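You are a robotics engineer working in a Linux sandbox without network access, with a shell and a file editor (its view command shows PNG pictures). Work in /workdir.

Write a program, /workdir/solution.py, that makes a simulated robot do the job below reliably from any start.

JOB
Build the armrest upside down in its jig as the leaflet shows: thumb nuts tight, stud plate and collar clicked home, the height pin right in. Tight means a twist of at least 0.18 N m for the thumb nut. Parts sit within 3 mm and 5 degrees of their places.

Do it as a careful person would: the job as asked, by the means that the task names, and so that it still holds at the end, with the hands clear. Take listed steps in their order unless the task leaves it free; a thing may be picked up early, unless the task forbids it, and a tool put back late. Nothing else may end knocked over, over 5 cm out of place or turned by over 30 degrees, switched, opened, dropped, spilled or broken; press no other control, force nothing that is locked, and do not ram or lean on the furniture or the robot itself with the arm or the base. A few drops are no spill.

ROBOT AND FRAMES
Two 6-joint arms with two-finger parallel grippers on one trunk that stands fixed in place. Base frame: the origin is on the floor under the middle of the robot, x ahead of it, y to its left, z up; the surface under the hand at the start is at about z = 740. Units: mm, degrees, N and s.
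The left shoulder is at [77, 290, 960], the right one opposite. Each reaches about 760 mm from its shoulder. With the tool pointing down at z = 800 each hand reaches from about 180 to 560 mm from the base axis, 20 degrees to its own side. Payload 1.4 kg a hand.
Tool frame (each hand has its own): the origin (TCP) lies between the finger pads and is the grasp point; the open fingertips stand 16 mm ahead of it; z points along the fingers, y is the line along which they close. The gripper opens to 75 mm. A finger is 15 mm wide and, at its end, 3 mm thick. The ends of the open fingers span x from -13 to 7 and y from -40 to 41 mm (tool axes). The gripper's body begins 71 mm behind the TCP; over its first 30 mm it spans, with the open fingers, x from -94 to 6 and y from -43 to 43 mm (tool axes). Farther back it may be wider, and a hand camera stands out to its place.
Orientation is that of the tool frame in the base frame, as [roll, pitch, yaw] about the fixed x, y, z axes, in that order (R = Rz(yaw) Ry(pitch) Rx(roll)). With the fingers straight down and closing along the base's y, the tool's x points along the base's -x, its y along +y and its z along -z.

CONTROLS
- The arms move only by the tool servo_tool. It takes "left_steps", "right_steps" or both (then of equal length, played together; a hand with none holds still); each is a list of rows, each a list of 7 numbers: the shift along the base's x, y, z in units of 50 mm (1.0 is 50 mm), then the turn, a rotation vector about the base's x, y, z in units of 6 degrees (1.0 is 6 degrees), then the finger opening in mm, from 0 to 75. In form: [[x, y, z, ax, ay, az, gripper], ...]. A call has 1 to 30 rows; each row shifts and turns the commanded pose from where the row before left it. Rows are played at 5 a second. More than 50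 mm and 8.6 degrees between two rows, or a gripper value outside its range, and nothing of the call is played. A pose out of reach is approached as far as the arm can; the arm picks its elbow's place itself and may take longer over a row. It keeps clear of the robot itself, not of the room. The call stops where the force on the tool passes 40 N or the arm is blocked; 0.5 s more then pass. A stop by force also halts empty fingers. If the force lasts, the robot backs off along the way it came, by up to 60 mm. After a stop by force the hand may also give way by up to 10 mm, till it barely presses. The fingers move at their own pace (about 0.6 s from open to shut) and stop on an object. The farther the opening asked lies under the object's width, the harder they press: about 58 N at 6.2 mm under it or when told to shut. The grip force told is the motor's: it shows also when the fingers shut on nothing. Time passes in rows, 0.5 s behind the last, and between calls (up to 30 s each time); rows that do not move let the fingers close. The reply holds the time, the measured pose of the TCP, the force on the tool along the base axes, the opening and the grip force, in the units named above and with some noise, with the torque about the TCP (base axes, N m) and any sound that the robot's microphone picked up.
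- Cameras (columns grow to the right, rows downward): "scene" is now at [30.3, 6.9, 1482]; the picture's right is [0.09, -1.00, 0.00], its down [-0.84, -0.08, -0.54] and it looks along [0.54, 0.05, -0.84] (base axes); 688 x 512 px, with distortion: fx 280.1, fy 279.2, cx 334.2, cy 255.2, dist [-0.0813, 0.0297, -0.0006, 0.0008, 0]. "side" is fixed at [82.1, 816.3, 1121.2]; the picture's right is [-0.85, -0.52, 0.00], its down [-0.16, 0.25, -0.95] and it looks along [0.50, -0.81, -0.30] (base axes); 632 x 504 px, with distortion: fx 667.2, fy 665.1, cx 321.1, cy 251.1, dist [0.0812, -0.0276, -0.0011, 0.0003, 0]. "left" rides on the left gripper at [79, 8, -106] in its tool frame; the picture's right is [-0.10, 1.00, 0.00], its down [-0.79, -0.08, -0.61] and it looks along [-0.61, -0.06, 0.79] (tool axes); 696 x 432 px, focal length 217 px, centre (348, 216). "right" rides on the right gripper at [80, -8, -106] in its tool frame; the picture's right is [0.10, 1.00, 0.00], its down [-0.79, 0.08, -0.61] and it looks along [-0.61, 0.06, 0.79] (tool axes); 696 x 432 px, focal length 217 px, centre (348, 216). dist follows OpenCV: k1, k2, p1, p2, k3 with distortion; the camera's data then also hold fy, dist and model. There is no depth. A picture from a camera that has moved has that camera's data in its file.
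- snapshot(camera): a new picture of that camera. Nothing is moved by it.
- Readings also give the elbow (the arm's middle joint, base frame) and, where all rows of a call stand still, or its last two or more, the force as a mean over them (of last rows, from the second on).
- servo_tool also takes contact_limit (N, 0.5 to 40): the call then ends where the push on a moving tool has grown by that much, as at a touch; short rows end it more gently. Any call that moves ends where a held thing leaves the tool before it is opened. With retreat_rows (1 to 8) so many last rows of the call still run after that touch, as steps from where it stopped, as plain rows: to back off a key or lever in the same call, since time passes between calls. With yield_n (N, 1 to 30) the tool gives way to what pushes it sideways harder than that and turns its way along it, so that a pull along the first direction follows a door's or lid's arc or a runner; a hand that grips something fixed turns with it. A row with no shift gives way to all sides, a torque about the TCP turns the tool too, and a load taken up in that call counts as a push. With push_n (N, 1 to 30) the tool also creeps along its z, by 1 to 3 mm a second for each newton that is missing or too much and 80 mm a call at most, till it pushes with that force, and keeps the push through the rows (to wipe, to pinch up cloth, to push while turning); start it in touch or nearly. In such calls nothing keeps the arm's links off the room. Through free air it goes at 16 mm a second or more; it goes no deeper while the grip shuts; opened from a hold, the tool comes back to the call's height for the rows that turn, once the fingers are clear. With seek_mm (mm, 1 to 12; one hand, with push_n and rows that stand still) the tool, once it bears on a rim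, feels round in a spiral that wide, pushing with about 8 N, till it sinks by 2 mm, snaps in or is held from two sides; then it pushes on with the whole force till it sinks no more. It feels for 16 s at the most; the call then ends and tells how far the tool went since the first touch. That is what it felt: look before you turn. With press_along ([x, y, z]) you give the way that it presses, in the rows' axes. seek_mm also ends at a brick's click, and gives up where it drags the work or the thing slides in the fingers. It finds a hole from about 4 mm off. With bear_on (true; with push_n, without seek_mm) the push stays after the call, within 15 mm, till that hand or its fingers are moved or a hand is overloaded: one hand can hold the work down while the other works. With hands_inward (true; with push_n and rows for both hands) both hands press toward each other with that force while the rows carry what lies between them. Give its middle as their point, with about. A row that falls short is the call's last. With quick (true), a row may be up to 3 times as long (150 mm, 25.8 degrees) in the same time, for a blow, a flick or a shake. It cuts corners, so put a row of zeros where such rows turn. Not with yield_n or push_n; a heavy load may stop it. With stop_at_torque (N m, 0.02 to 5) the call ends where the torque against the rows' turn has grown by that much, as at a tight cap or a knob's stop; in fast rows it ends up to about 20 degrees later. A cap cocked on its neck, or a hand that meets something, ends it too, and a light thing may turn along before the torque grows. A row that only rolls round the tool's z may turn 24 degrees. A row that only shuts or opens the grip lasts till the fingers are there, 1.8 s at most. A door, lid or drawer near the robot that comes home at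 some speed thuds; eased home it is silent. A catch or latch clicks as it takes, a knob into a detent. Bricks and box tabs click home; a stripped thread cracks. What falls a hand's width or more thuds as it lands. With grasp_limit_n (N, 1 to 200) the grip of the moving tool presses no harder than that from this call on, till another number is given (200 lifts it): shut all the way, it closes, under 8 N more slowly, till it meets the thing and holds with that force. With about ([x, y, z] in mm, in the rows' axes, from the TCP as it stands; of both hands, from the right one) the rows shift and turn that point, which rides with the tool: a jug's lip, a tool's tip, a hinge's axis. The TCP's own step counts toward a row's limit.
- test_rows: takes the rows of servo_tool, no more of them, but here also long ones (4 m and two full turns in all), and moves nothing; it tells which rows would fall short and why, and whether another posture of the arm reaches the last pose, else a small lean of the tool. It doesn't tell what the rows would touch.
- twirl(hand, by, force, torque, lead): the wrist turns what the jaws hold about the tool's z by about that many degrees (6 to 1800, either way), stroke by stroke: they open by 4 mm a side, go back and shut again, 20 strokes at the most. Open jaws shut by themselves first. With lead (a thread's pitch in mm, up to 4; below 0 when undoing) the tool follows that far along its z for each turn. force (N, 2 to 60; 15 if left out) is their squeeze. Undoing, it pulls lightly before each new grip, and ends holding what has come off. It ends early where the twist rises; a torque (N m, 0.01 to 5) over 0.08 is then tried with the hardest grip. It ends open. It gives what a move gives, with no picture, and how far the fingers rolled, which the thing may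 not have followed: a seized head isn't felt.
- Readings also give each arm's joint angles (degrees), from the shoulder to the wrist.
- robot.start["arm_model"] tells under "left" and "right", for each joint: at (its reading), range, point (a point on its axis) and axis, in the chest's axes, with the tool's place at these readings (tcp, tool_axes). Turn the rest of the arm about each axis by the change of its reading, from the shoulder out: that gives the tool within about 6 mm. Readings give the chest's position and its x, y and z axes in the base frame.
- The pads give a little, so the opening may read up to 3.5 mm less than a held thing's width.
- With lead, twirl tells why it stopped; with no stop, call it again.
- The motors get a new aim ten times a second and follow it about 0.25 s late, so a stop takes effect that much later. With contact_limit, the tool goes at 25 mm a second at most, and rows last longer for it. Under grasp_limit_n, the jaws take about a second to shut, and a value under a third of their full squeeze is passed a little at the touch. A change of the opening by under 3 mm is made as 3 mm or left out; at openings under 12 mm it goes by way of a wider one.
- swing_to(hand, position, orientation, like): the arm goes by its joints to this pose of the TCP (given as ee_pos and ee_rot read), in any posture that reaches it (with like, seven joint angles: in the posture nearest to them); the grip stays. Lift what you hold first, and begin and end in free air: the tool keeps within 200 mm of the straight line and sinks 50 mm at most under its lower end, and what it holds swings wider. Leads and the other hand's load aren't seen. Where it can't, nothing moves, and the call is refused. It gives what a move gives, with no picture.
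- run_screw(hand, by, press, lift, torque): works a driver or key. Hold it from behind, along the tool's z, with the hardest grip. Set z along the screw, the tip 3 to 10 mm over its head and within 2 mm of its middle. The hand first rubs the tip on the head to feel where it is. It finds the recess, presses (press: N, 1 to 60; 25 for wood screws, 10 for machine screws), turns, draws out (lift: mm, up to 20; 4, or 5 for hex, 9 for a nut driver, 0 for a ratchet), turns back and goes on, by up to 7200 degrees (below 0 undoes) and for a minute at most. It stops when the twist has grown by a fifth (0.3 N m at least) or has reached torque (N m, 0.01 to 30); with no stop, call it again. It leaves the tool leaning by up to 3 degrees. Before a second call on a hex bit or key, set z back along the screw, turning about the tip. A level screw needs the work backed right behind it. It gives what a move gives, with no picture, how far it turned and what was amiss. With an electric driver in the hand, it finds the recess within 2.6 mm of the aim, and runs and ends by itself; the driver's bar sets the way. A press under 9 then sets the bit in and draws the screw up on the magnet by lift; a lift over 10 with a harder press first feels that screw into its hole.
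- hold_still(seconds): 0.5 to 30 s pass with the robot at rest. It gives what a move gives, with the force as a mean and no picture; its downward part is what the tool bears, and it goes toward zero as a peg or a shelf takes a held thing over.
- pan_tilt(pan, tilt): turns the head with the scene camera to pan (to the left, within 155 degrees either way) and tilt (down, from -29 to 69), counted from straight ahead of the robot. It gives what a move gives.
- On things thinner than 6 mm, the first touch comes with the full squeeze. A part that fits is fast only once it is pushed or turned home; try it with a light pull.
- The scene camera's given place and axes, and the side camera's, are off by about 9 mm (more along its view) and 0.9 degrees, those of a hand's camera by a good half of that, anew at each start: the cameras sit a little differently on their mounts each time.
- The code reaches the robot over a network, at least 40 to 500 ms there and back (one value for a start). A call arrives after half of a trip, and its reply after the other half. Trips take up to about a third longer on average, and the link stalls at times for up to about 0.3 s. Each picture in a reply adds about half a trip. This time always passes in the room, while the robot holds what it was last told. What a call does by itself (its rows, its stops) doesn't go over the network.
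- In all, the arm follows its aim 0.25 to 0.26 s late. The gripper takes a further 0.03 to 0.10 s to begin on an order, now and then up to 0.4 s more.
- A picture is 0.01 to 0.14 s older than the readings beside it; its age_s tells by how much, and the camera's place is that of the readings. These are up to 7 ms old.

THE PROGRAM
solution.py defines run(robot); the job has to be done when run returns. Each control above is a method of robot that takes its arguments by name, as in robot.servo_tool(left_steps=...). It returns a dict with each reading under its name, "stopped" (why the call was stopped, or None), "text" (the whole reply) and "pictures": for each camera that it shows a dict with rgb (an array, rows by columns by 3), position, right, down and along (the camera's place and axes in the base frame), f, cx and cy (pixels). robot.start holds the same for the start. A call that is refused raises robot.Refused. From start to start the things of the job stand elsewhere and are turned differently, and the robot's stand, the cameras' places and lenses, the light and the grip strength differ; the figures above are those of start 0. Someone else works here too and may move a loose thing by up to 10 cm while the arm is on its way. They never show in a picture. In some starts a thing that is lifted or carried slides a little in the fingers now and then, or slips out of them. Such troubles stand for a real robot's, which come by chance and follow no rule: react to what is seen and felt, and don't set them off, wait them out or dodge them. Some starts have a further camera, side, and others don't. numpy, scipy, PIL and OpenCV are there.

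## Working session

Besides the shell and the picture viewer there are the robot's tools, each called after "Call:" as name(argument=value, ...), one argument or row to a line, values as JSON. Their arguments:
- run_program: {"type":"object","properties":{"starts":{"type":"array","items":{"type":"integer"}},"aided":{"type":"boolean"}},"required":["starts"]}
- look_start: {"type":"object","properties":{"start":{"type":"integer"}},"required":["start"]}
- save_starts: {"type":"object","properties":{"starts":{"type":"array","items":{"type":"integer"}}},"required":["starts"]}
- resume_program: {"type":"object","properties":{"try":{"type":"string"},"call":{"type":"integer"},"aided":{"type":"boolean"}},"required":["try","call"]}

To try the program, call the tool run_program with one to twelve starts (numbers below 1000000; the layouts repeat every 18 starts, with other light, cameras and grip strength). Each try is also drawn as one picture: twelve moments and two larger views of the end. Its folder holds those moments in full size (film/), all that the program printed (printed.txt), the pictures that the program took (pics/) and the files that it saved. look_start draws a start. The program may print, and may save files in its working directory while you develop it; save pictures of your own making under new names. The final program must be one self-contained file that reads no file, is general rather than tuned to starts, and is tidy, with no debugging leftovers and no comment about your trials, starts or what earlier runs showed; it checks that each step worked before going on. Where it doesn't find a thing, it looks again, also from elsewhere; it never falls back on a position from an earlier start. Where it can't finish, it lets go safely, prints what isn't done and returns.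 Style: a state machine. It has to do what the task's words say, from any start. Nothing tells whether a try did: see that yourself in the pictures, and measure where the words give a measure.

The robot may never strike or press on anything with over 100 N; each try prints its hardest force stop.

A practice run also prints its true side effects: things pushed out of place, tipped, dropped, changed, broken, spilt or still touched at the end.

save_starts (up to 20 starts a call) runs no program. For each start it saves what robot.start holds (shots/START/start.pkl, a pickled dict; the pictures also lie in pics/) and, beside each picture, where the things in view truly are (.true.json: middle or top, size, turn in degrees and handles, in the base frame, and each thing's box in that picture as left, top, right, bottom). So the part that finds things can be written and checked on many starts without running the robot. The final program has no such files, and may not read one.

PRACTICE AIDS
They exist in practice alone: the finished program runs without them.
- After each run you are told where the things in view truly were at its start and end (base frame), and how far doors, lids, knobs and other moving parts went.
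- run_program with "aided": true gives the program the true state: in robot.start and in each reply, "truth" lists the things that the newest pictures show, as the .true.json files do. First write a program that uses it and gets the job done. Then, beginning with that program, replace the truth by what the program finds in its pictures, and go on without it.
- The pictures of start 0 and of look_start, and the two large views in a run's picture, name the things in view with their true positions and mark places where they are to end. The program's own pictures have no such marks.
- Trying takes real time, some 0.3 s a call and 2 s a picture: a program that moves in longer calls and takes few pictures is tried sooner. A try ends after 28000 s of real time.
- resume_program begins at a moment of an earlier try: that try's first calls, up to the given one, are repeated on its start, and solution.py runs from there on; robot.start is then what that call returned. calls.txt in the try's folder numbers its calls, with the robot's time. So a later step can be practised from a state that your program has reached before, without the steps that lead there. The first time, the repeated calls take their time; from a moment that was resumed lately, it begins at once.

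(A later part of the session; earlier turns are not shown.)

```bash
cd /workdir; cat src/50_arm.py
```

```text
# ---------------------------------------------------------------- one arm with its camera

class Trouble(Exception):
    """Something went otherwise than planned; the step is to be looked at anew."""


class Missing(Trouble):
    """A part is not where it was thought to be."""

    def __init__(self, part):
        super().__init__(f"the {part.kind.name} is not where it was")
        self.part = part


class Dropped(Trouble):
    """The held part has left the fingers."""

    def __init__(self, arm):
        super().__init__(f"the {arm.held.kind.name} has slipped out of the fingers")
        arm.held.body = None
        arm.held.lose(*(arm.pose @ inv(arm.read) @ straight(arm.before, arm.read, np.linspace(1, 0, 5)) @ arm.hold.pose))
        arm.held = arm.hold = None


class Calibration:
    """Learns from pictures of the bench how the true pose of a tool differs from its reading."""

    SWAYS = [(30.0, np.inf, 1.2, 0.25), (8.0, 4.0, 0.5, 0.12)]  # reach in joint degrees and in pictures, mm, degrees
    JITTER = spread(0.2, 0.05)
    PLAY = np.array([0.14, 0.05, 0.03, 0.03, 0.02, 0.02])

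    def __init__(self, side):
        self.side = side
        self.joints, self.rows, self.misses, self.noises, self.times = [], [], [], [], []
        self.weights = np.zeros(self.features(np.zeros(6), np.zeros(6)).shape[1])
        self.count = 0

    def features(self, joints, slack):
        """Twists of the tool for one standard deviation of each cause: the stand, zero points, flex, play, mount."""
        pose, slopes = tool_pose(self.side, joints), joint_slopes(self.side, joints)
        back = np.swapaxes(pose[..., :3, :3], -1, -2)
        axes = np.broadcast_to(np.eye(3), back.shape)
        load = np.einsum("...k,...kj->...j", pose[..., 2, :3], slopes[..., :3, :]) / [9, 8, 6, 4, 3, 3]
        return np.concatenate([
            np.concatenate([back, 0 * back], -2) * [9, 9, 3],
            twist_of_turns(pose, np.array([500, 0, TABLE_HEIGHT]), axes) * [0.2, 0.2, 1.0],
            slopes * [0.6, 1.3, 1.3, 2.3, 1.5, 2.5],
            slopes * load[..., None, :] * 0.8,
            slopes * slack[..., None, :] * 0.05,
            np.broadcast_to(np.sqrt(spread(1.0, 0.35)), slopes.shape)], -1)

    def sway(self, joints, time):
        """Covariance of the unexplained rest with that of each sample (..., samples, 6)."""
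        far = np.sum(((joints[..., None, :] - np.array(self.joints)) * [1, 1, 1, 0.7, 0.7, 0.4]) ** 2, -1)
        age = np.abs(np.asarray(time)[..., None] - np.array(self.times))
        return sum(np.exp(-0.5 * far / reach ** 2 - age / memory)[..., None] * np.diag(spread(mm, degrees))
                   for reach, memory, mm, degrees in self.SWAYS)

    def play(self, joints, slack):
        return (joint_slopes(self.side, joints) @ (slack * self.PLAY)[..., None])[..., 0]

    def learn(self, joints, slack, miss, noise):
        samples = self.joints, self.rows, self.misses, self.noises, self.times
        new = joints, self.features(joints, slack), miss - self.play(joints, slack), noise + self.JITTER, self.count
        for kept, value in zip(samples, new):
            kept.append(value)
            if len(kept) > 70:
                del kept[12]
        self.count += 1
        n, rows = len(self.joints), np.vstack(self.rows)
        cov = np.einsum("ijk,kl->ikjl", self.sway(np.array(self.joints), self.times), np.eye(6))
        cov[np.arange(n), :, np.arange(n)] += self.noises
        self.info = np.linalg.inv(cov.reshape(6 * n, 6 * n) + rows @ rows.T)
        self.pulls = (self.info @ np.concatenate(self.misses)).reshape(n, 6)
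        self.weights = rows.T @ self.pulls.ravel()

    def miss(self, joints, slack):
        """The twist from the read pose to the true one."""
        miss = self.features(joints, slack) @ self.weights + self.play(joints, slack)
        return miss + np.sum(self.sway(joints, self.count - 0.5) * self.pulls, -2) if self.joints else miss

    def doubt(self, joints, slack):
        row = self.features(joints, slack)
        cov = row @ row.T + self.JITTER + sum(spread(mm, degrees) for _, _, mm, degrees in self.SWAYS)
        if self.joints:
            shared = row @ np.vstack(self.rows).T + np.hstack([np.diag(s) for s in self.sway(joints, self.count - 0.5)])
            cov = cov - shared @ self.info @ shared.T
        return cov


def steps_between(poses):
    """Shifts and turns (base axes) that lead from each pose to the next."""
    turns = Rotation.from_matrix(poses[1:, :3, :3] @ np.swapaxes(poses[:-1, :3, :3], 1, 2))
    return np.c_[np.diff(poses[:, :3, 3], axis=0), turns.as_rotvec(degrees=True)]


def straight(start, end, shares):
    """Poses along the straight way between two poses."""
    return start @ from_twist(np.asarray(shares)[:, None] * to_twist(inv(start) @ end))


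def eased(count):
    """Shares of a way for so many rows, with a gentle start and end."""
    weights = np.minimum(np.minimum(np.arange(1, count + 1), np.arange(count, 0, -1)), 2.5)
    return np.r_[0, np.cumsum(weights)] / weights.sum()


class Arm:
    """Moves one arm to true poses in the bench frame, and looks with its camera."""

    HOME = {"left": np.array([25, -5, 112, 73, 0, 0.0]), "right": np.array([-5, -15, 115, 73, 0, 0.0])}
    MARGIN = 11.0
    RUN_UP = np.array([0.6, 0.8, 1.0, 1.0, 1.0, 1.5])  # degrees that take up the friction and play of each joint

    def __init__(self, robot, side):
        self.robot, self.side = robot, side
        self.world = self.other = None
        self.calibration = Calibration(side)
        self.dice = np.random.default_rng(1)
        self.mount = self.held = self.hold = self.view = None
        self.order, self.pinch, self.clicks = 75.0, 0.0, 0
        self.slack, self.joints = np.zeros(6), joints_of(side, robot.start)
        self.note(robot.start)
        self.before = self.read

    # ------------------------------------------------ readings

    def note(self, reply):
        self.reply = reply
        self.gap = reply[self.side + "_finger_gap"]
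        self.read = pose_of(self.side, reply)
        self.note_joints(solve_joints(self.side, self.read)[0])

    def note_joints(self, joints):
        """The links lag behind the motors by the play of the gears."""
        self.slack = np.clip(self.slack - (joints - self.joints) / 0.15, -1, 1)
        self.joints = joints

    @property
    def pose(self):
        return self.world.base @ self.read @ from_twist(self.calibration.miss(self.joints, self.slack))

    def pose_at(self, joints):
        return self.world.base @ tool_pose(self.side, joints) @ from_twist(self.calibration.miss(joints, 0 * joints))

    def aim(self, poses):
        """The readings at which the tool is truly at these poses, their joints, and the room to the limits."""
        wanted = inv(self.world.base) @ poses
        joints, room = solve_joints(self.side, wanted)
        for _ in range(2):
            read = wanted @ inv(from_twist(self.calibration.miss(joints, 0 * joints)))
            joints, room = solve_joints(self.side, read)
        return read, joints, room

    def roughly(self, poses):
        """The readings for many poses, with only the arm's usual miss allowed for."""
        usual = np.array([-SIDES[self.side] * 10, 45, 70, 50, 0, 0.0])
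        read = tool_pose(self.side, usual)
        return along(read[:3, :3] @ self.calibration.miss(usual, 0 * usual)[:3], -1, inv(self.world.base) @ poses)

    def reaches(self, poses):
        """Joints and room for many poses; those far out of reach are not worked out exactly."""
        joints, room = solve_joints(self.side, inv(self.world.base) @ poses)
        close = np.flatnonzero(room > -22)
        for first in range(0, len(close), 1000):
            some = close[first:first + 1000]
            _, joints[some], room[some] = self.aim(poses[some])
        return joints, room

    # ------------------------------------------------ room to move

    def balls(self, joints):
        centres, radii = link_balls(self.side, joints)
        hand = carry(tool_pose(self.side, joints), [(-44, 0, -110), (-40, 0, -55), (-5, 0, -10), (80, 0, -115)])
        return carry(self.world.base, np.concatenate([centres, hand], -2)), np.r_[radii, 55, 70, 50, 35]

    def link_room(self, joints, limit=20.0, alone=False):
        """How far the links keep from the bench and the other arm, and the hand from its own arm."""
        centres, radii = self.balls(joints)
        room = np.full(len(joints), float(limit))
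        for body in self.world.obstacles(but=[self.held]):
            height = body.shape.height(carry(inv(body.pose), centres[:, 2:-4]), 70 + limit) - radii[2:-4]
            room = np.minimum(room, height.min(1))
        others, other_radii = self.other.balls(self.HOME[self.other.side] if alone else self.other.joints)
        between = np.linalg.norm(centres[:, :, None] - others, axis=3) - radii[:, None] - other_radii
        own = np.linalg.norm(centres[:, -4:, None] - centres[:, None, :8], axis=3) - radii[-4:, None] - radii[:8]
        return np.minimum(room, np.minimum(between.min((1, 2)) - 10, own.min((1, 2))))

    def free_room(self, joints, limit=20.0):
        """How far arm, hand and load keep from everything at these joints."""
        poses, bodies = self.pose_at(joints), self.world.obstacles(but=[self.held])
        room = np.minimum(self.link_room(joints, limit),
                          Probe.of_hand(self.side, self.gap).clearance(poses, bodies, limit))
        if self.held:
            load = Probe.of_shape(self.held.kind.shape, self.hold.pose)
            centres, radii = self.balls(joints)
            own = load.height(carry(inv(poses), centres[:, :11]), 70 + limit) - radii[:11]
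            room = np.minimum(room, np.minimum(load.clearance(poses, bodies, limit), own.min(1)))
        return room

    def sweep(self, start, end):
        """About how many millimetres the hand and its load move between two sets of joints."""
        return np.linalg.norm((end - start) * [8, 8, 7, 4.5, 3.5, 2.5], axis=-1)

    def route(self, goal):
        """Joints through which the arm gets to a goal without coming near anything."""
        start = self.joints
        ends = np.minimum(self.free_room(np.array([start, goal])), self.MARGIN) - 0.5

        def free(a, b):
            joints = np.linspace(a, b, int(self.sweep(a, b) / 12) + 2)
            need = np.minimum(ends[0] + 0.08 * self.sweep(start, joints), ends[1] + 0.08 * self.sweep(goal, joints))
            need = np.minimum(need, self.MARGIN)
            return all((self.free_room(joints[k::3], self.MARGIN) >= need[k::3]).all() for k in range(min(3, len(joints))))

        if free(start, goal):
            return [goal]
        trees = [[start]], [[goal]]
        for attempt in range(50):
            share = np.clip(self.dice.uniform(-0.3, 1.3, (12, 1)), 0, 1)
            vias = start + share * (goal - start) + self.dice.uniform(0.3, 1.6, (12, 1)) * [0, -8, 0, 4, 0, 0]
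            vias += self.dice.normal(size=(12, 6)) * [5, 8, 10, 10, 10, 15] * self.dice.uniform(0, 0.6 + attempt / 10, (12, 1))
            vias = np.clip(vias, JOINT_RANGE[:, 0] + [6, 6, 28, 3, 12, 3], JOINT_RANGE[:, 1] - [6, 6, 15, 3, 12, 3])
            vias = vias[self.free_room(vias) > self.MARGIN + 3]
            for via in sorted(vias, key=lambda via: self.sweep(start, via) + self.sweep(via, goal))[:4]:
                joined = []
                for tree in trees:
                    nearest = min(tree, key=lambda way: self.sweep(way[-1], via))
                    way = next((way + [via] for way in (tree[0], nearest)[:len(tree)] if free(way[-1], via)), None)
                    if way:
                        tree.append(way)
                        joined.append(way)
                if len(joined) == 2:
                    return joined[0][1:] + joined[1][-2::-1]
        raise Trouble(f"the {self.side} arm finds no free way")

    # ------------------------------------------------ moves

    def play(self, steps, **options):
        """Plays shifts and turns (base axes, mm and degrees); tells why they were stopped, if they were."""
        rows = np.c_[np.asarray(steps, float) / [50, 50, 50, 6, 6, 6], np.full(len(steps), self.order)].tolist()
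        for first in range(0, len(rows), 30):
            self.before = self.read
            self.note(self.robot.servo_tool(**{self.side + "_steps": rows[first:first + 30]}, **options))
            self.clicks += "snap" in self.reply["text"] or "click" in self.reply["text"]
            if self.held and self.order == 0 and self.gap < 0.5 * self.pinch:
                raise Dropped(self)
            if self.reply["stopped"]:
                break
        return self.reply["stopped"]

    def press(self, way, newtons, seconds, **options):
        """Creeps in a direction of the bench frame until the tool pushes with a force."""
        way = self.world.base[:3, :3].T @ way
        return self.play(np.zeros((int(5 * seconds), 6)), push_n=newtons, press_along=way.tolist(), **options)

    def swing(self, way):
        """Moves through some sets of joints."""
        corners = np.array([self.joints] + list(way))
        lengths = np.r_[0, np.cumsum(self.sweep(corners[:-1], corners[1:]) + 1e-6)]
        most = np.array([36, 8.0] if self.held is None else [28, 7.0])
        for count in range(1, 400):
            joints = np.array([np.interp(eased(count) * lengths[-1], lengths, column) for column in corners.T]).T
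            steps = steps_between(tool_pose(self.side, joints))
            if (np.linalg.norm(steps.reshape(-1, 2, 3), axis=2) < most).all():
                break
        slack = self.slack
        stopped = self.play(steps)
        if stopped:
            raise Trouble(f"the {self.side} arm was stopped on its way: {stopped}")
        reached = self.joints
        self.slack, self.joints = slack, joints[0]
        for passed in joints[1:]:
            self.note_joints(passed)
        self.joints = reached
        if apart(self.read, tool_pose(self.side, corners[-1]))[0] > 25:
            raise Trouble(f"the {self.side} arm fell short")

    def travel(self, goal):
        self.swing(self.route(goal))

    def go_home(self):
        if self.sweep(self.joints, self.HOME[self.side]) > 40:
            self.travel(self.HOME[self.side])

    def line(self, pose, pace=15.0, gain=1.0, **options):
        """Moves straight to a true pose, by at most so many millimetres a row."""
        read = self.reading_for(pose)
        distance, angle = apart(self.read, read)
        count = int(max(distance / pace, angle / min(pace / 2, 6))) + 1
        return self.play(steps_between(straight(self.read, read, gain * eased(count + (count > 2)))), **options)

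    def land(self, pose, out, beyond=0.0):
        """Comes to a pose from a little way out, each joint from one side, so that friction and play act alike each time."""
        wanted, top = self.aim(along(out, np.array([0.0, 10]), pose))[1]
        sides = np.where(top - wanted < -0.1, -1, 1)
        tops = top + np.outer([1, 0.5, 0], sides * np.maximum(self.RUN_UP - np.abs(top - wanted), 0))
        room = self.free_room(tops, 3)
        top = tops[np.argmax(room >= room[2] - 0.5)]
        read, way = self.reading_for(pose, -sides), self.world.base[:3, :3].T @ out
        miss = read[:3, 3] - self.read[:3, 3]
        chance = np.clip(0.4 * (miss - way * (miss @ way)), -0.4, 0.4) + way * np.clip(0.6 * miss @ way, -1, 1)
        read = along(chance, -1, read)
        peak = tool_pose(self.side, top + solve_joints(self.side, read)[0] - wanted)
        rising = straight(self.read, peak, eased(int(max(np.divide(apart(self.read, peak), (14, 5)))) + 1))
        heights = np.r_[np.linspace(7.5, -beyond, 4 + int(beyond / 2.5)), -beyond]
        stopped = self.play(steps_between(np.concatenate([rising, [peak], along(way, heights, read)])))
        if stopped:
            raise Trouble(f"the {self.side} hand was stopped: {stopped}")
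        self.slack = np.clip(self.slack + (top - wanted) / 0.15, -1, 1)

    def wiggle(self, out, radius):
        """Feels about in a widening spiral across a direction, and comes back to the middle."""
        turns = np.arange(29)
        spiral = (rot(Z, 50 * turns) @ X) * (radius * np.minimum(turns / 25 + 0.3, 1) * (turns % 28 > 0))[:, None]
        self.play(steps_between(frame(place=spiral @ turn_onto(Z, out).T @ self.world.base[:3, :3])))

    def reading_for(self, pose, slack=None):
        """The reading at which the tool is truly at a pose, come to straight from here or with the play given."""
        wanted, joints, play = inv(self.world.base) @ pose, self.joints, self.slack
        for _ in range(3):
            read = wanted @ inv(from_twist(self.calibration.miss(joints, play)))
            joints, room = solve_joints(self.side, read)
            play = np.clip(self.slack - (joints - self.joints) / 0.15, -1, 1) if slack is None else slack
        if room < -3:
            raise Trouble(f"the {self.side} arm does not reach that far")
        return read

    def arrive(self, pose, within=1.5, tries=4, pace=15.0):
        """Moves straight to a pose and makes up for what friction and sag hold back."""
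        for attempt in range(tries):
            distance, angle = apart(self.pose, pose)
            if max(distance, 1.5 * angle) < within:
                break
            stopped = self.line(pose, pace, gain=1.0 if distance > 3 else 0.75)
            if stopped:
                raise Trouble(f"the {self.side} hand was stopped: {stopped}")

    def grip(self, opening, **options):
        self.order = float(np.clip(opening, 0, 75))
        self.play(np.zeros((1, 6)), **options)

    # ------------------------------------------------ the camera

    def snapshot(self):
        return self.robot.snapshot(camera=self.side)["pictures"][self.side]

    def hand_bodies(self, tool, trust=0.0):
        return ([Body(FINGERS[sign], [tool, Node(shift(y=sign * self.gap / 2))], trust, 0.9 * (trust == 0)) for sign in (1, -1)]
                + [Body(PALM_SHAPE, [tool], 0, 1)])

    def find_mount(self):
        """Finds from the fingers' outlines where the camera truly sits on the hand."""
        tool, views = Node(np.eye(4)), []
        mount = Node(None, spread(4.5, 0.3))
        for opening in (30, 75):
            self.grip(opening)
            self.play(np.zeros((2, 6)))
            picture = self.snapshot()
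            views.append(View(picture, [tool, mount], self.hand_bodies(tool, trust=1.0)))
        mount.pose = inv(self.read) @ camera_pose(picture)
        fit = Fit(views, [mount])
        fit.capture(30)
        fit.capture(8)
        fit.settle()
        self.mount = Node(mount.pose)
        self.lens = views[0]
        return min(support([view], finger)[1] for view in views for finger in view.bodies[:2]) > 0.4

    def look(self, loose=(), pressed=False):
        """Takes a picture, places the hand and the loose parts by it, and returns it if the bench fits."""
        picture = self.snapshot()
        start, doubt = self.pose, self.calibration.doubt(self.joints, self.slack) + pressed * spread(2, 0.5)
        tool = Node(start)
        bodies = [body for body in self.world.in_sight() if not self.held or body is not self.held.body]
        view = View(picture, [tool, self.mount], bodies + self.hand_bodies(tool) + self.other.as_seen())
        if self.held:
            self.held.body = Body(self.held.kind.shape, [tool, self.hold], trust=0, blur=1)
            view.bodies.append(self.held.body)
        nodes = [part.node for part in loose]
        before = [node.pose for node in nodes]
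        for widen in (1.5, 5.0):
            tool.pose, tool.cov = start, doubt * widen ** 2
            for node, pose in zip(nodes, before):
                node.pose = pose
            fit = Fit([view], [tool] + nodes)
            Fit([view.without(loose)], [tool]).capture(int(np.clip(3.5 * np.sqrt(np.trace(tool.cov)), 6, 44)))
            for node in nodes:
                if np.trace(node.cov) > 1.5:
                    Fit([view], [node]).capture(int(np.clip(2.5 * np.sqrt(np.trace(node.cov)), 6, 30)))
            fit.settle()
            counts = np.array([support([view], body) for body in view.bodies if body.trust])
            view.quality = counts[:, 0] @ counts[:, 1] / max(counts[:, 0].sum(), 1)
            if view.quality > 0.42 and counts[:, 0].sum() > 400:
                break
        else:
            for node, pose in zip(nodes, before):
                node.pose = pose
            tool.pose, view.quality = start, 0
        self.view = view
        if not view.quality:
            return None
        for node in nodes:
            node.cov = fit.cov_of(node) + upright_spread(node.pose, 0.2, 0.02, 0.02, 0.2)
        tool.cov = fit.cov_of(tool)
        if not pressed:
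            self.calibration.learn(self.joints, self.slack, to_twist(inv(self.world.base @ self.read) @ tool.pose), tool.cov)
        return view

    def hold_seen(self, start, mm, degrees):
        """Where the last picture shows the held part, searched from a pose; with the share of edges that fit."""
        view, node = copy.copy(self.view), Node(start, slip_spread(start, mm, degrees))
        body = Body(self.held.kind.shape, [view.chain[0], node])
        view.bodies = [other for other in view.bodies if other is not self.held.body] + [body]
        fit = Fit([view], [node])
        if mm > 1.5:
            fit.capture(int(min(4 * mm, 36)))
        fit.settle()
        return node.pose, support([view], body)[1]

    def as_seen(self):
        """The hand as a thing in the way of the other camera."""
        return [Body(BODY_ROOM[self.side], [Node(self.pose)], 0, 25)]

    def shows(self, cameras, points):
        """How well cameras (n) would show points (m): pixels a millimetre, 0 behind the hand or outside."""
        mask = np.ones(self.lens.size[::-1], np.uint8)
        for body in self.hand_bodies(Node(np.eye(4))) + ([Body(self.held.kind.shape, [self.hold])] if self.held else []):
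            for solid in body.shape.solids:
                corners = self.lens.pixels(carry(inv(self.mount.pose) @ body.pose, solid.points))
                cv2.fillConvexPoly(mask, cv2.convexHull(np.clip(corners, -3000, 3000).astype(np.int32)), 0)
        mask = cv2.erode(mask, np.ones((17, 17)), borderValue=0)
        seen = carry(inv(cameras), points)
        pixels = np.clip(self.lens.pixels(seen), 0, self.lens.size - 1).astype(int)
        return mask[pixels[..., 1], pixels[..., 0]] * (seen[..., 2] > 30) * self.lens.focal[0] / np.linalg.norm(seen, axis=-1)

    def viewpoints(self, targets, distances, count=5000):
        """Random free joints from which the camera looks down on one of the targets, with the camera's poses."""
        uniform = self.dice.uniform
        ray = unit(np.c_[uniform(-0.7, 0.7, count), uniform(-0.7, -0.15, count), np.ones(count)])
        across = unit(np.cross(Y, ray))
        sight = rot(Z, uniform(0, 360, count)) @ rot(Y, 180 - np.degrees(np.arccos(uniform(0.5, 1, count))))
        turn = sight @ rot(Z, uniform(0, 360, count)) @ np.stack([across, np.cross(ray, across), ray], 1)
        cameras = frame(turn, targets[self.dice.integers(len(targets), size=count)] - sight[..., 2] * uniform(*distances, (count, 1)))
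        joints, room = self.reaches(cameras @ inv(self.mount.pose))
        easy = (room > 7) & (np.abs(joints[:, 4]) < 70) & (joints[:, 2] < 155) & (joints[:, 3] > -55)
        easy = np.flatnonzero(easy)[:700]
        easy = easy[self.free_room(joints[easy], self.MARGIN + 6) > self.MARGIN + 5]
        return joints[easy], cameras[easy]

    def visit_best(self, joints, worth):
        """Goes to the worthiest of some viewpoints that it finds a way to; tells whether there was one."""
        for k in np.argsort(-worth)[:min(5, np.sum(worth > 0))]:
            try:
                self.travel(joints[k])
                return True
            except Trouble:
                continue
        return False
```

```bash
cd /workdir; cat src/68_seats.py src/70_plan.py src/60_survey.py
```

```text
# ---------------------------------------------------------------- where the parts belong

ACROSS = rot(Z, 90)


class Seat:
    """The place of one part in the armrest."""

    def __init__(self, kind, pose, mate, travel, shorts=(0,), out=Z, snap=0.0):
        self.kind, self.nominal, self.mate = kind, pose, mate
        self.snap = snap  # the last mm of the way, which take a firm push
        self.travel = travel  # mm from where the part first can touch to its place
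        self.shorts = np.array(shorts, float)  # mm short of its place at which the fingers may let go
        self.way_out = np.asarray(out, float)
        self.part = None

    @property
    def drift(self):
        """How far the part that this one mates with lies off its drawn place."""
        if not self.mate or not self.mate.part:
            return np.eye(4)
        return flattened(self.mate.kind.twin(self.mate.part.pose, self.mate.nominal) @ inv(self.mate.nominal))

    @property
    def pose(self):
        return self.drift @ self.nominal

    @property
    def out(self):
        return self.drift[:3, :3] @ self.way_out

    @property
    def root(self):
        """The pad's seat: all other parts move with the pad."""
        return self.mate.root if self.mate else self

    @property
    def guides(self):
        """The seated parts whose places fix this one."""
        return [seat.part for seat in dict.fromkeys([self.mate, self.root]) if seat and seat is not self]

    def fill(self, part, views):
        """Takes a part as seated, level and at its drawn height, where the pictures show it within its play."""
        part.put(self.kind.twin(self.pose, part.pose), upright_spread(self.pose, 0.4, 0.02, 0.02, 0.5))
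        for view in views:
            view.bodies = [body for body in view.bodies if body.shape is not self.kind.shape or body.trust and body in self.settled] + [part.body]
        Fit(views, [part.node]).settle()
        pose, chain = part.pose, [self.root.part.node] if self.mate else []
        chain.append(Node(inv(chain_pose(chain)) @ pose, upright_spread(pose, 0.5, 0.02, 0.02, 0.4)))
        self.part, part.body, part.seated = part, Body(self.kind.shape, chain), True

    def lack(self, pose):
        """How far the middle of a part at some pose stands short of this seat."""
        middles = carry(np.array([pose, self.pose]), [self.kind.shape.centre])[:, 0]
        return (middles[0] - middles[1]) @ self.out

    def holds(self, pose, lack, slack=1.0):
        """Whether a part at some pose is in line with this seat and lacks no more than so much."""
        inside = along(self.out, -self.lack(pose), pose)
        distance, angle = apart(self.kind.twin(inside, self.pose) @ shift(*self.kind.shape.centre), self.pose @ shift(*self.kind.shape.centre))
        return distance < 2.6 * slack and angle < 4.5 * slack and -3.5 < self.lack(pose) < lack

    @property
    def top(self):
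        """The height at which the next part lies on this one."""
        return self.nominal[2, 3] + self.kind.shape.solids[0].points[:, 2].max()

    def ahead(self):
        """Poses from which the part is put in."""
        return along(self.out, self.travel + 12, self.pose) @ self.kind.symmetries

    def releases(self):
        """Poses at which the part may be let go, and what each costs."""
        poses = along(self.out, self.shorts, self.pose)[:, None] @ self.kind.symmetries
        return poses.reshape(-1, 4, 4), np.repeat((self.shorts - self.shorts[0]) / min(self.travel / 3, 15), len(self.kind.symmetries))


def armrest():
    """The seats in the order of the leaflet."""
    pad = Seat(PAD, frame(ACROSS, (0, 0, 12)), None, 16)
    plate = Seat(PLATE, frame(ACROSS, (0, 0, 32)), pad, 6, (0, 2), snap=2.5)
    strip = Seat(STRIP, frame(ACROSS, (0, 0, 48)), plate, 32)
    column = Seat(COLUMN, frame(ACROSS, (0, 0, 56)), plate, 24)
    spacers = [Seat(SPACER, frame(ACROSS, (0, y, 62)), plate, 18, (0, 3, 6)) for y in (STUD, -STUD)]
    nuts = [Seat(NUT, frame(ACROSS, (0, y, 70)), plate, 10, (5.5,)) for y in (STUD, -STUD)]
    liners = [Seat(LINER, frame(rot(Z, 90 * sign), (0, 0.4 * sign, 121.4)), column, 30.6, (0, 4)) for sign in (1, -1)]
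    collar = Seat(COLLAR, frame(ACROSS, (0, 0, 143.3)), column, 18, snap=2.5)
    bracket = Seat(BRACKET, frame(ACROSS.T, (0, 0, 62)), column, 103.5, (0, 12, 24, 36, 48, 60))
    pin = Seat(PIN, frame(rot(Y, -90), (19.3, 0, 98)), column, 34, (0, 6, 12), out=-X)
    return [pad, plate, strip, column] + spacers + nuts + liners + [collar, bracket, pin]
# ---------------------------------------------------------------- ways to take a part and to put it

PAD_POINTS = np.array([point for point in grid(np.arange(-21, 6, 2.0), 0, np.arange(-6, 15.1, 1.5))
                       if FINGER_ROOM.height(point[None] + 1.5 * Y)[0] < -0.7])


def skin(shape, tools, reaches):
    """How far to either side the shape extends in front of each point of the finger pads."""
    sides = np.full((2, len(tools), len(PAD_POINTS)), -np.inf)
    for first in range(0, len(tools), 500):
        some = slice(first, first + 500)
        origins, reach = carry(tools[some], PAD_POINTS).astype(np.float32), reaches[some, None]
        for solid in shape.solids:
            planes = solid.planes.astype(np.float32)
            slope = tools[some, None, :3, 1].astype(np.float32) @ planes[:, :3].T
            cut = -(origins @ planes[:, :3].T + planes[:, 3]) / np.where(np.abs(slope) < 1e-6, 1e-6, slope)
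            enter = np.maximum(np.where(slope <= -1e-6, cut, -np.inf).max(2), -reach)
            leave = np.minimum(np.where(slope > -1e-6, cut, np.inf).min(2), reach)
            sides[:, some] = np.where(enter < leave, np.maximum(sides[:, some], [leave, -enter]), sides[:, some])
    return sides


class Grasps:
    """Poses of the tool, in a part's own frame, in which the fingers pinch it well."""

    known = {}

    def __init__(self, poses, widths, costs, skews):
        self.poses, self.widths, self.costs, self.skews = map(np.asarray, (poses, widths, costs, skews))

    @staticmethod
    def trials(kind):
        """Tool poses square to the faces that can be pinched, and the widths there."""
        tools = [frame(np.concatenate([turn_onto(Y, sign * axis) @ rot(Y, np.arange(0, 360, 10)) for sign in (1, -1)]),
                       anchors[:, None]).reshape(-1, 4, 4) for axis, _, anchors in kind.pinches]
        return np.concatenate(tools), np.repeat([width for _, width, _ in kind.pinches], [len(some) for some in tools])

    @classmethod
    def square(cls, kind):
        if kind not in cls.known:
            tools, widths = cls.trials(kind)
            grasps = cls.rated(kind, tools @ shift(z=5 - TIP), widths, 0 * widths)
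            cls.known[kind] = grasps.only(np.isfinite(grasps.costs))
        return cls.known[kind]

    @classmethod
    def askew(cls, part, arm):
        """Grasps that meet the faces at an angle, bred for a part that lies at the end of the arm's reach."""
        squares, widths = cls.trials(part.kind)
        bodies, scatter = arm.world.obstacles([part]), np.array([4, 0, 4, 28, 5, 28])
        bases = arm.dice.choice(np.flatnonzero((part.pose @ squares)[:, 2, 2] < -0.2), 40000)
        twists = arm.dice.uniform(-1, 1, (len(bases), 6)) * scatter
        twists[:, 3::2] *= arm.dice.uniform(0, 1.5, (len(bases), 1)).clip(0, 1)
        poses = part.pose @ squares[bases] @ from_twist(twists) @ shift(z=5 - TIP)
        tips = poses[:, 2, :3] @ FINGER_ROOM.corners[:4].T + poses[:, 2, 3:] - np.abs(poses[:, 2, 1:2]) * widths[bases, None] / 2
        some = np.flatnonzero((tips.min(1) > ground_under(part.middle)) & np.isfinite(strain(arm, poses, False)[0]))[:2000]
        bases, twists = bases[some], twists[some]
        for step in (0.3, 0.2, 0.12, 0.08, 0):
            tools = squares[bases] @ from_twist(twists) @ shift(z=5 - TIP)
            grasps = cls.rated(part.kind, tools, widths[bases], np.hypot(twists[:, 3], twists[:, 5]))
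            some = np.flatnonzero(np.isfinite(grasps.costs))
            grasps = grasps.only(some)
            if not step or not len(some):
                return grasps
            poses = part.pose @ grasps.poses
            reach, room = arm.reaches(poses)[1], hand_room(arm, poses, grasps.widths, bodies)
            costs = (grasps.costs + 25 / np.maximum(reach, 5) + 0.5 * np.maximum(5 - reach, 0)
                     + cramped(np.maximum(room, 1)) + 3 * np.maximum(1 - room, 0))
            best = some[grasps.varied(costs, 30)]
            parents = np.r_[best, best[(len(best) * arm.dice.uniform(0, 1, 500) ** 2).astype(int)]]
            bases, twists = bases[parents], twists[parents]
            twists[len(best):] += step * arm.dice.normal(size=(500, 6)) * [15, 0, 8, 20, 25, 20]

    @classmethod
    def rated(cls, kind, tools, widths, skews):
        """Centres the tools; their costs grow as the pads meet less of the part or its weight twists them more."""
        sides = skin(kind.shape, tools, widths / 2 + 6 + skews / 4)
        half = np.maximum(sides.max(2), 0)
        touch = sides > half[..., None] - 1.4
        count = np.maximum(touch.sum(2), 1)
        middles = touch @ PAD_POINTS / count[..., None]
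        lever = np.sum(touch * np.linalg.norm(PAD_POINTS - middles[:, :, None], axis=3), 2) / count
        lever = np.maximum(lever.mean(0), 0.1)
        depth = TIP - np.where(touch, PAD_POINTS[:, 2], TIP).min(2).max(0)
        tools = tools @ frame(place=np.outer(half[0] - half[1], Y) / 2)
        offset = np.abs(carry(inv(tools), [kind.balance])[:, 0] - middles.mean(0))
        twisting = np.hypot(offset[:, 0], offset[:, 2]) / lever + offset[:, 1] / (lever + 0.35 * widths)
        costs = 14 / count.min(0) + 4 / np.maximum(depth - 2.5, 0.1) + (skews / 13) ** 2 + 0.08 * kind.weight * twisting
        good = (count.min(0) >= 5) & (costs < 12) & (np.linalg.norm(middles[0] - middles[1], axis=1) < 0.6 * widths)
        widths = np.where(skews > 0, 2 * np.ceil(half.sum(0) / 2), widths)
        good &= (widths < 69) & (skews < 28)
        for gap in np.unique(widths[good]):
            some = np.flatnonzero(good & (widths == gap))
            good[some] = Probe.of_hand("left", gap + 4).clearance(tools[some], [Body(kind.shape, [])], 3) > 0.6
        return cls(tools, widths, np.where(good, costs, np.inf), skews)

    def only(self, some):
        return Grasps(self.poses[some], self.widths[some], self.costs[some], self.skews[some])

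    def varied(self, costs, most):
        """Numbers of the cheapest grasp from each of several directions."""
        order = np.argsort(costs)[:np.isfinite(costs).sum()]
        return order[thinned(self.poses[order, :3, 1:3].reshape(-1, 6), 0.22)[:most]] if len(order) else order


def strain(arm, tools, exact=True):
    """A cost for tool poses that grows near the limits of the arm; infinite beyond them."""
    joints, room = arm.reaches(tools) if exact else solve_joints(arm.side, arm.roughly(tools))
    room = room if exact else room - 2
    cost = 5 / np.maximum(room, 1) + (angle_between(tools[..., :3, 2], -Z) / 65) ** 2 + (joints[..., 4] / 75) ** 2
    return np.where((room > 3.5) & (joints[..., 2] < 155), cost, np.inf), joints


def cramped(room):
    return np.where(room > 0.8, 3 / np.maximum(room, 0.8) - 3 / 8, np.inf)


def hand_room(arm, tools, widths, bodies):
    """How far the hand keeps from some bodies at each pose when it is opened a little wider than a part."""
    room = np.zeros(len(tools))
    for width in np.unique(widths):
        room[widths == width] = Probe.of_hand(arm.side, min(width + 7, 75)).clearance(tools[widths == width], bodies, 8)
    return room


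def holding(arm, poses, grasps, bodies):
    """The cost of holding a part at each of some poses by each of some grasps."""
    tools = poses[:, None] @ grasps.poses
    costs = np.full(tools.shape[:2], np.inf)
    pose, grasp = np.nonzero(tools[..., 2, 2] < 0.2)
    cost, joints = strain(arm, tools[pose, grasp])
    pose, grasp, joints, cost = (values[np.isfinite(cost)] for values in (pose, grasp, joints, cost))
    room = np.minimum(hand_room(arm, tools[pose, grasp], grasps.widths[grasp], bodies), arm.link_room(joints, 8, alone=True))
    costs[pose, grasp] = cost + cramped(room)
    return costs


ASIDE = Body(Shape([box((-60, 60), (-135, 135), (0, 60)), box((20, 60), (-385, -315), (0, 60))], step=100), [])


class Places:
    """Free places on the bench where a part can be laid down in order to take it anew."""

    def __init__(self, world, part, keep_off=()):
        kind, self.part = part.kind, part
        spots = grid(np.arange(-250, 131, 15), np.arange(-420, 381, 15), 0)
        spots[:, 2] = [ground_under(spot) for spot in spots]
        reach = kind.shape.radius + 8
        around = spots[:, None] + np.c_[np.vstack([circle(reach, sides=16), circle(reach / 2, sides=8)]), np.zeros(24)]
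        level = np.all((BENCH.height(around * [1, 1, 0] + 4 * Z, 1) < 0) == (spots[:, 2:] > 0), 1)
        room = np.min([body.shape.height(carry(inv(body.pose), spots + height * Z), reach + 70)
                       for body in [world.leaflet, world.rests, ASIDE] + [other.body for other in world.lying([part])] + list(keep_off)
                       for height in (4, 30)], 0) - reach
        chosen = []
        for k in np.argsort(-room + 0.05 * np.abs(spots[:, 0] + 150)):
            if level[k] and room[k] > 8 and len(chosen) < 7 and all(np.linalg.norm(spots[k] - spot) > 90 for spot in chosen):
                chosen.append(spots[k])
        downs = np.vstack([kind.rests, kind.rests * np.array([-1, -1, 1])][:1 + (len(kind.symmetries) > 1)])
        self.rests = frame(np.array([turn_onto(down, -Z) for down in downs[thinned(downs, 0.01)]]))
        self.rests[:, :3, 3] = -(self.rests[:, :3, :3] @ kind.shape.centre)
        self.rests[:, 2, 3] = -lowest(kind.shape, self.rests[:, :3, :3])
        self.stands = frame(rot(Z, np.arange(0, 360, 20)), np.reshape(chosen, (-1, 1, 3))).reshape(-1, 4, 4)
        self.leaning = [self.leans(rest) for rest in self.rests]

    def leans(self, rest):
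        """Poses on an edge from which the part tips back onto this rest, and their costs."""
        kind = self.part.kind
        poses, costs = [rest], [0.0]
        for axis in (X, -X, Y, -Y):
            angles = np.arange(0, 71, 5.0)
            leaned = frame(rot(axis, angles)) @ rest
            leaned[:, 2, 3] = -lowest(kind.shape, leaned[:, :3, :3])
            rise = carry(leaned, [kind.balance])[:, 0, 2] - carry(rest, [kind.balance])[0, 2]
            for k in range(2, len(angles) - 3):
                if np.diff(rise[:k + 4]).min() > 0 and rise[k] < 13:
                    poses.append(leaned[k])
                    costs.append(0.5 + angles[k] / 20 + rise[k] / 6)
        return np.array(poses), np.array(costs)

    def costs(self, arm, grasps, lean):
        """For each rest, stand and grasp the cost of holding the part there, and its pose on each rest."""
        costs = np.full((len(self.rests), len(self.stands), len(grasps.poses)), np.inf)
        chosen = np.zeros((len(self.rests), len(grasps.poses), 4, 4))
        for k, (poses, extra) in enumerate(self.leaning):
            tools = poses[:None if lean else 1, None] @ grasps.poses
            rooms = np.zeros(tools.shape[:2])
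            for width in np.unique(grasps.widths):
                some, outline = grasps.widths == width, hand_corners(arm.side, min(width + 7, 75))
                rooms[:, some] = (tools[:, some, 2, :3] @ outline.T).min(2) + tools[:, some, 2, 3]
            cost = cramped(np.minimum(rooms, 8)) + extra[:len(tools), None] + (angle_between(tools[..., :3, 2], -Z) / 50) ** 2
            best, cost = cost.argmin(0), cost.min(0)
            chosen[k], some = poses[best], np.flatnonzero(np.isfinite(cost))
            costs[k][:, some] = cost[some] + strain(arm, self.stands[:, None] @ tools[best[some], some], exact=False)[0]
        return costs, chosen


Pick = namedtuple("Pick", "plan cost arm grasp tool")


class Plan:
    """The cheapest way to bring one part to its seat, or only out of the way, by as many grasps as it takes."""

    EXTRA_LEG = 4.0

    def __init__(self, world, arms, part, seat=None, keep_off=()):
        self.world, self.arms, self.part, self.seat, self.keep_off = world, arms, part, seat, keep_off
        self.places = self.values = None

    def seating(self, arm, grasps):
        """For each way of letting go at the seat and each grasp the cost, and the part's poses for these ways."""
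        if not self.seat:
            return np.full((1, len(grasps.poses)), np.inf), None
        poses, extra = self.seat.releases()
        costs = holding(arm, poses, grasps, self.world.obstacles([self.part])) + extra[:, None]
        pose, grasp = np.nonzero(np.isfinite(costs))
        ahead = np.tile(self.seat.ahead(), (len(self.seat.shorts), 1, 1))
        costs[pose, grasp] += strain(arm, ahead[pose] @ grasps.poses[grasp])[0] / 2
        return costs, poses

    def weigh_places(self):
        """Works out what it would still cost to finish from each place."""
        self.places = Places(self.world, self.part, self.keep_off)
        self.values = np.zeros((len(self.places.rests), len(self.places.stands)))
        if not self.seat or not self.values.size:
            return
        every, tables = Grasps.square(self.part.kind), []
        for arm in self.arms:
            seating = self.seating(arm, every)[0].min(0)
            some = np.union1d(every.varied(seating + every.costs, 70), every.varied(every.costs, 110)[::1 + len(every.poses) // 900])
            grasps = every.only(some)
            tables.append((self.places.costs(arm, grasps, False)[0] + grasps.costs, self.places.costs(arm, grasps, True)[0], seating[some]))
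        self.values += np.inf
        for _ in range(2):
            self.values = np.min([(lift + np.minimum(seating, self.EXTRA_LEG + 2 + (drop + self.values[..., None]).min((0, 1)))).min(2)
                                  for lift, drop, seating in tables], 0)

    def laying(self, arm, grasps):
        """For each grasp the cost of going on by way of the table."""
        if self.places is None:
            self.weigh_places()
        costs, poses = self.places.costs(arm, grasps, True)
        return self.EXTRA_LEG + costs + self.values[..., None], poses

    def picks(self):
        """Ways to take the part where it lies, the best first."""
        kind, found = self.part.kind, []
        for askew in (False, True):
            if askew and min([np.inf] + [pick.cost for pick in found]) < (6 if kind in (PAD, PLATE, STRIP) else 30):
                break
            twins, offers = self.part.pose @ kind.symmetries[:None if kind.round and not askew else 1], []
            for arm in self.arms:
                every = Grasps.askew(self.part, arm) if askew else Grasps.square(kind)
                lifting = holding(arm, twins, every, self.world.obstacles([self.part])) + every.costs
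                twin, grasp = np.nonzero(np.isfinite(lifting))
                lifting[twin, grasp] += strain(arm, along(Z, 25, twins[twin] @ every.poses[grasp]))[0] / 2
                some = np.flatnonzero(np.isfinite(lifting.min(0)))
                grasps, lifting = every.only(some), lifting[:, some]
                offers.append((arm, grasps, lifting, self.seating(arm, grasps)[0].min(0)))
            direct = min((lifting.min(0) + onward).min(initial=np.inf) for _, _, lifting, onward in offers)
            for arm, grasps, lifting, onward in offers:
                some = grasps.varied(lifting.min(0), 100)
                if len(some) and direct > lifting.min() + self.EXTRA_LEG + 4:
                    onward[some] = np.minimum(onward[some], self.laying(arm, grasps.only(some))[0].min((0, 1), initial=np.inf))
                total = lifting + onward
                for k in grasps.varied(total.min(0), 12):
                    twin = total[:, k].argmin()
                    found.append(Pick(self, total[twin, k], arm, grasps.only([k]), twins[twin] @ grasps.poses[k]))
        return sorted(found, key=lambda pick: pick.cost)
# ---------------------------------------------------------------- looking over the bench

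def open_ground(world):
    """Spots on the table where a loose part may lie."""
    spots = grid(np.arange(-280, 231, 30), np.arange(-510, 421, 30), 15)
    return spots[world.leaflet.shape.height(carry(inv(world.leaflet.pose), spots)) > 5]


def survey(arms, spots, wanted=2.2, most=18, distances=(200, 330)):
    """Pictures that show every spot from several sides."""
    views, seen, need = [], [], np.full(len(spots), wanted)
    for _ in range(most):
        offers = []
        for arm in arms:
            if arm.held:
                continue
            joints, cameras = arm.viewpoints(spots[need > 0.3], distances, 4000)
            sights = unit(cameras[:, None, :3, 3] - spots)
            gain = np.clip((arm.shows(cameras, spots) - 0.45) / 0.45, 0, 1) * np.clip(sights[..., 2] / 0.6, 0, 1)
            for earlier, amount in seen:
                gain *= 1 - amount * np.clip(1 - angle_between(sights, earlier) / 35, 0, 1)
            worth = np.minimum(gain, need) @ (0.4 + need / wanted) * (1 - arm.sweep(arm.joints, joints) / 6000)
            offers.append((worth.max(initial=0), arm, joints, worth))
        best, arm, joints, worth = max(offers, key=lambda offer: offer[0])
        if best < 0.02 * len(spots):
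            break
        if arm.other.sweep(arm.other.joints, arm.HOME[arm.other.side]) > 40 and arm.other.pose[1, 3] * SIDES[arm.side] > -150:
            arm.other.go_home()
        view = arm.look() if arm.visit_best(joints, worth) else None
        if view:
            sights = unit(view.pose[:3, 3] - spots)
            gain = np.clip((arm.shows(view.pose[None], spots)[0] - 0.45) / 0.45, 0, 1) * np.clip(sights[:, 2] / 0.6, 0, 1)
            amount = gain.copy()
            for earlier, share in seen:
                gain *= 1 - share * np.clip(1 - angle_between(sights, earlier) / 35, 0, 1)
            need = np.maximum(need - gain, 0)
            seen.append((sights, amount))
            views.append(view)
            if need.max() <= 0.3:
                break
    return views


def inspect(arm, part, earlier=()):
    """A close picture of one part from a side from which it has not been seen yet, or None."""
    shape = part.kind.shape
    points = carry(part.pose, shape.cloud[::len(shape.cloud) // 30 + 1])
    joints, cameras = arm.viewpoints(part.middle[None], (110 + shape.radius / 2, 200 + shape.radius / 2))
    worth = arm.shows(cameras, points).mean(1) * (1 - arm.sweep(arm.joints, joints) / 4000)
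    for view in earlier:
        worth *= np.minimum(angle_between(cameras[:, :3, 3] - part.middle, view.pose[:3, 3] - part.middle) / 50, 1)
    others = [body for body in arm.world.in_sight() if body is not part.body]
    for k in np.argsort(-worth)[:40]:
        hidden = [body.shape.hides(carry(inv(body.pose), points), carry(inv(body.pose), cameras[k, None, :3, 3])[0]) for body in others]
        worth[k] *= 2 - np.any(hidden, 0).mean() * 2
    return arm.look() if arm.visit_best(joints, worth) else None
```

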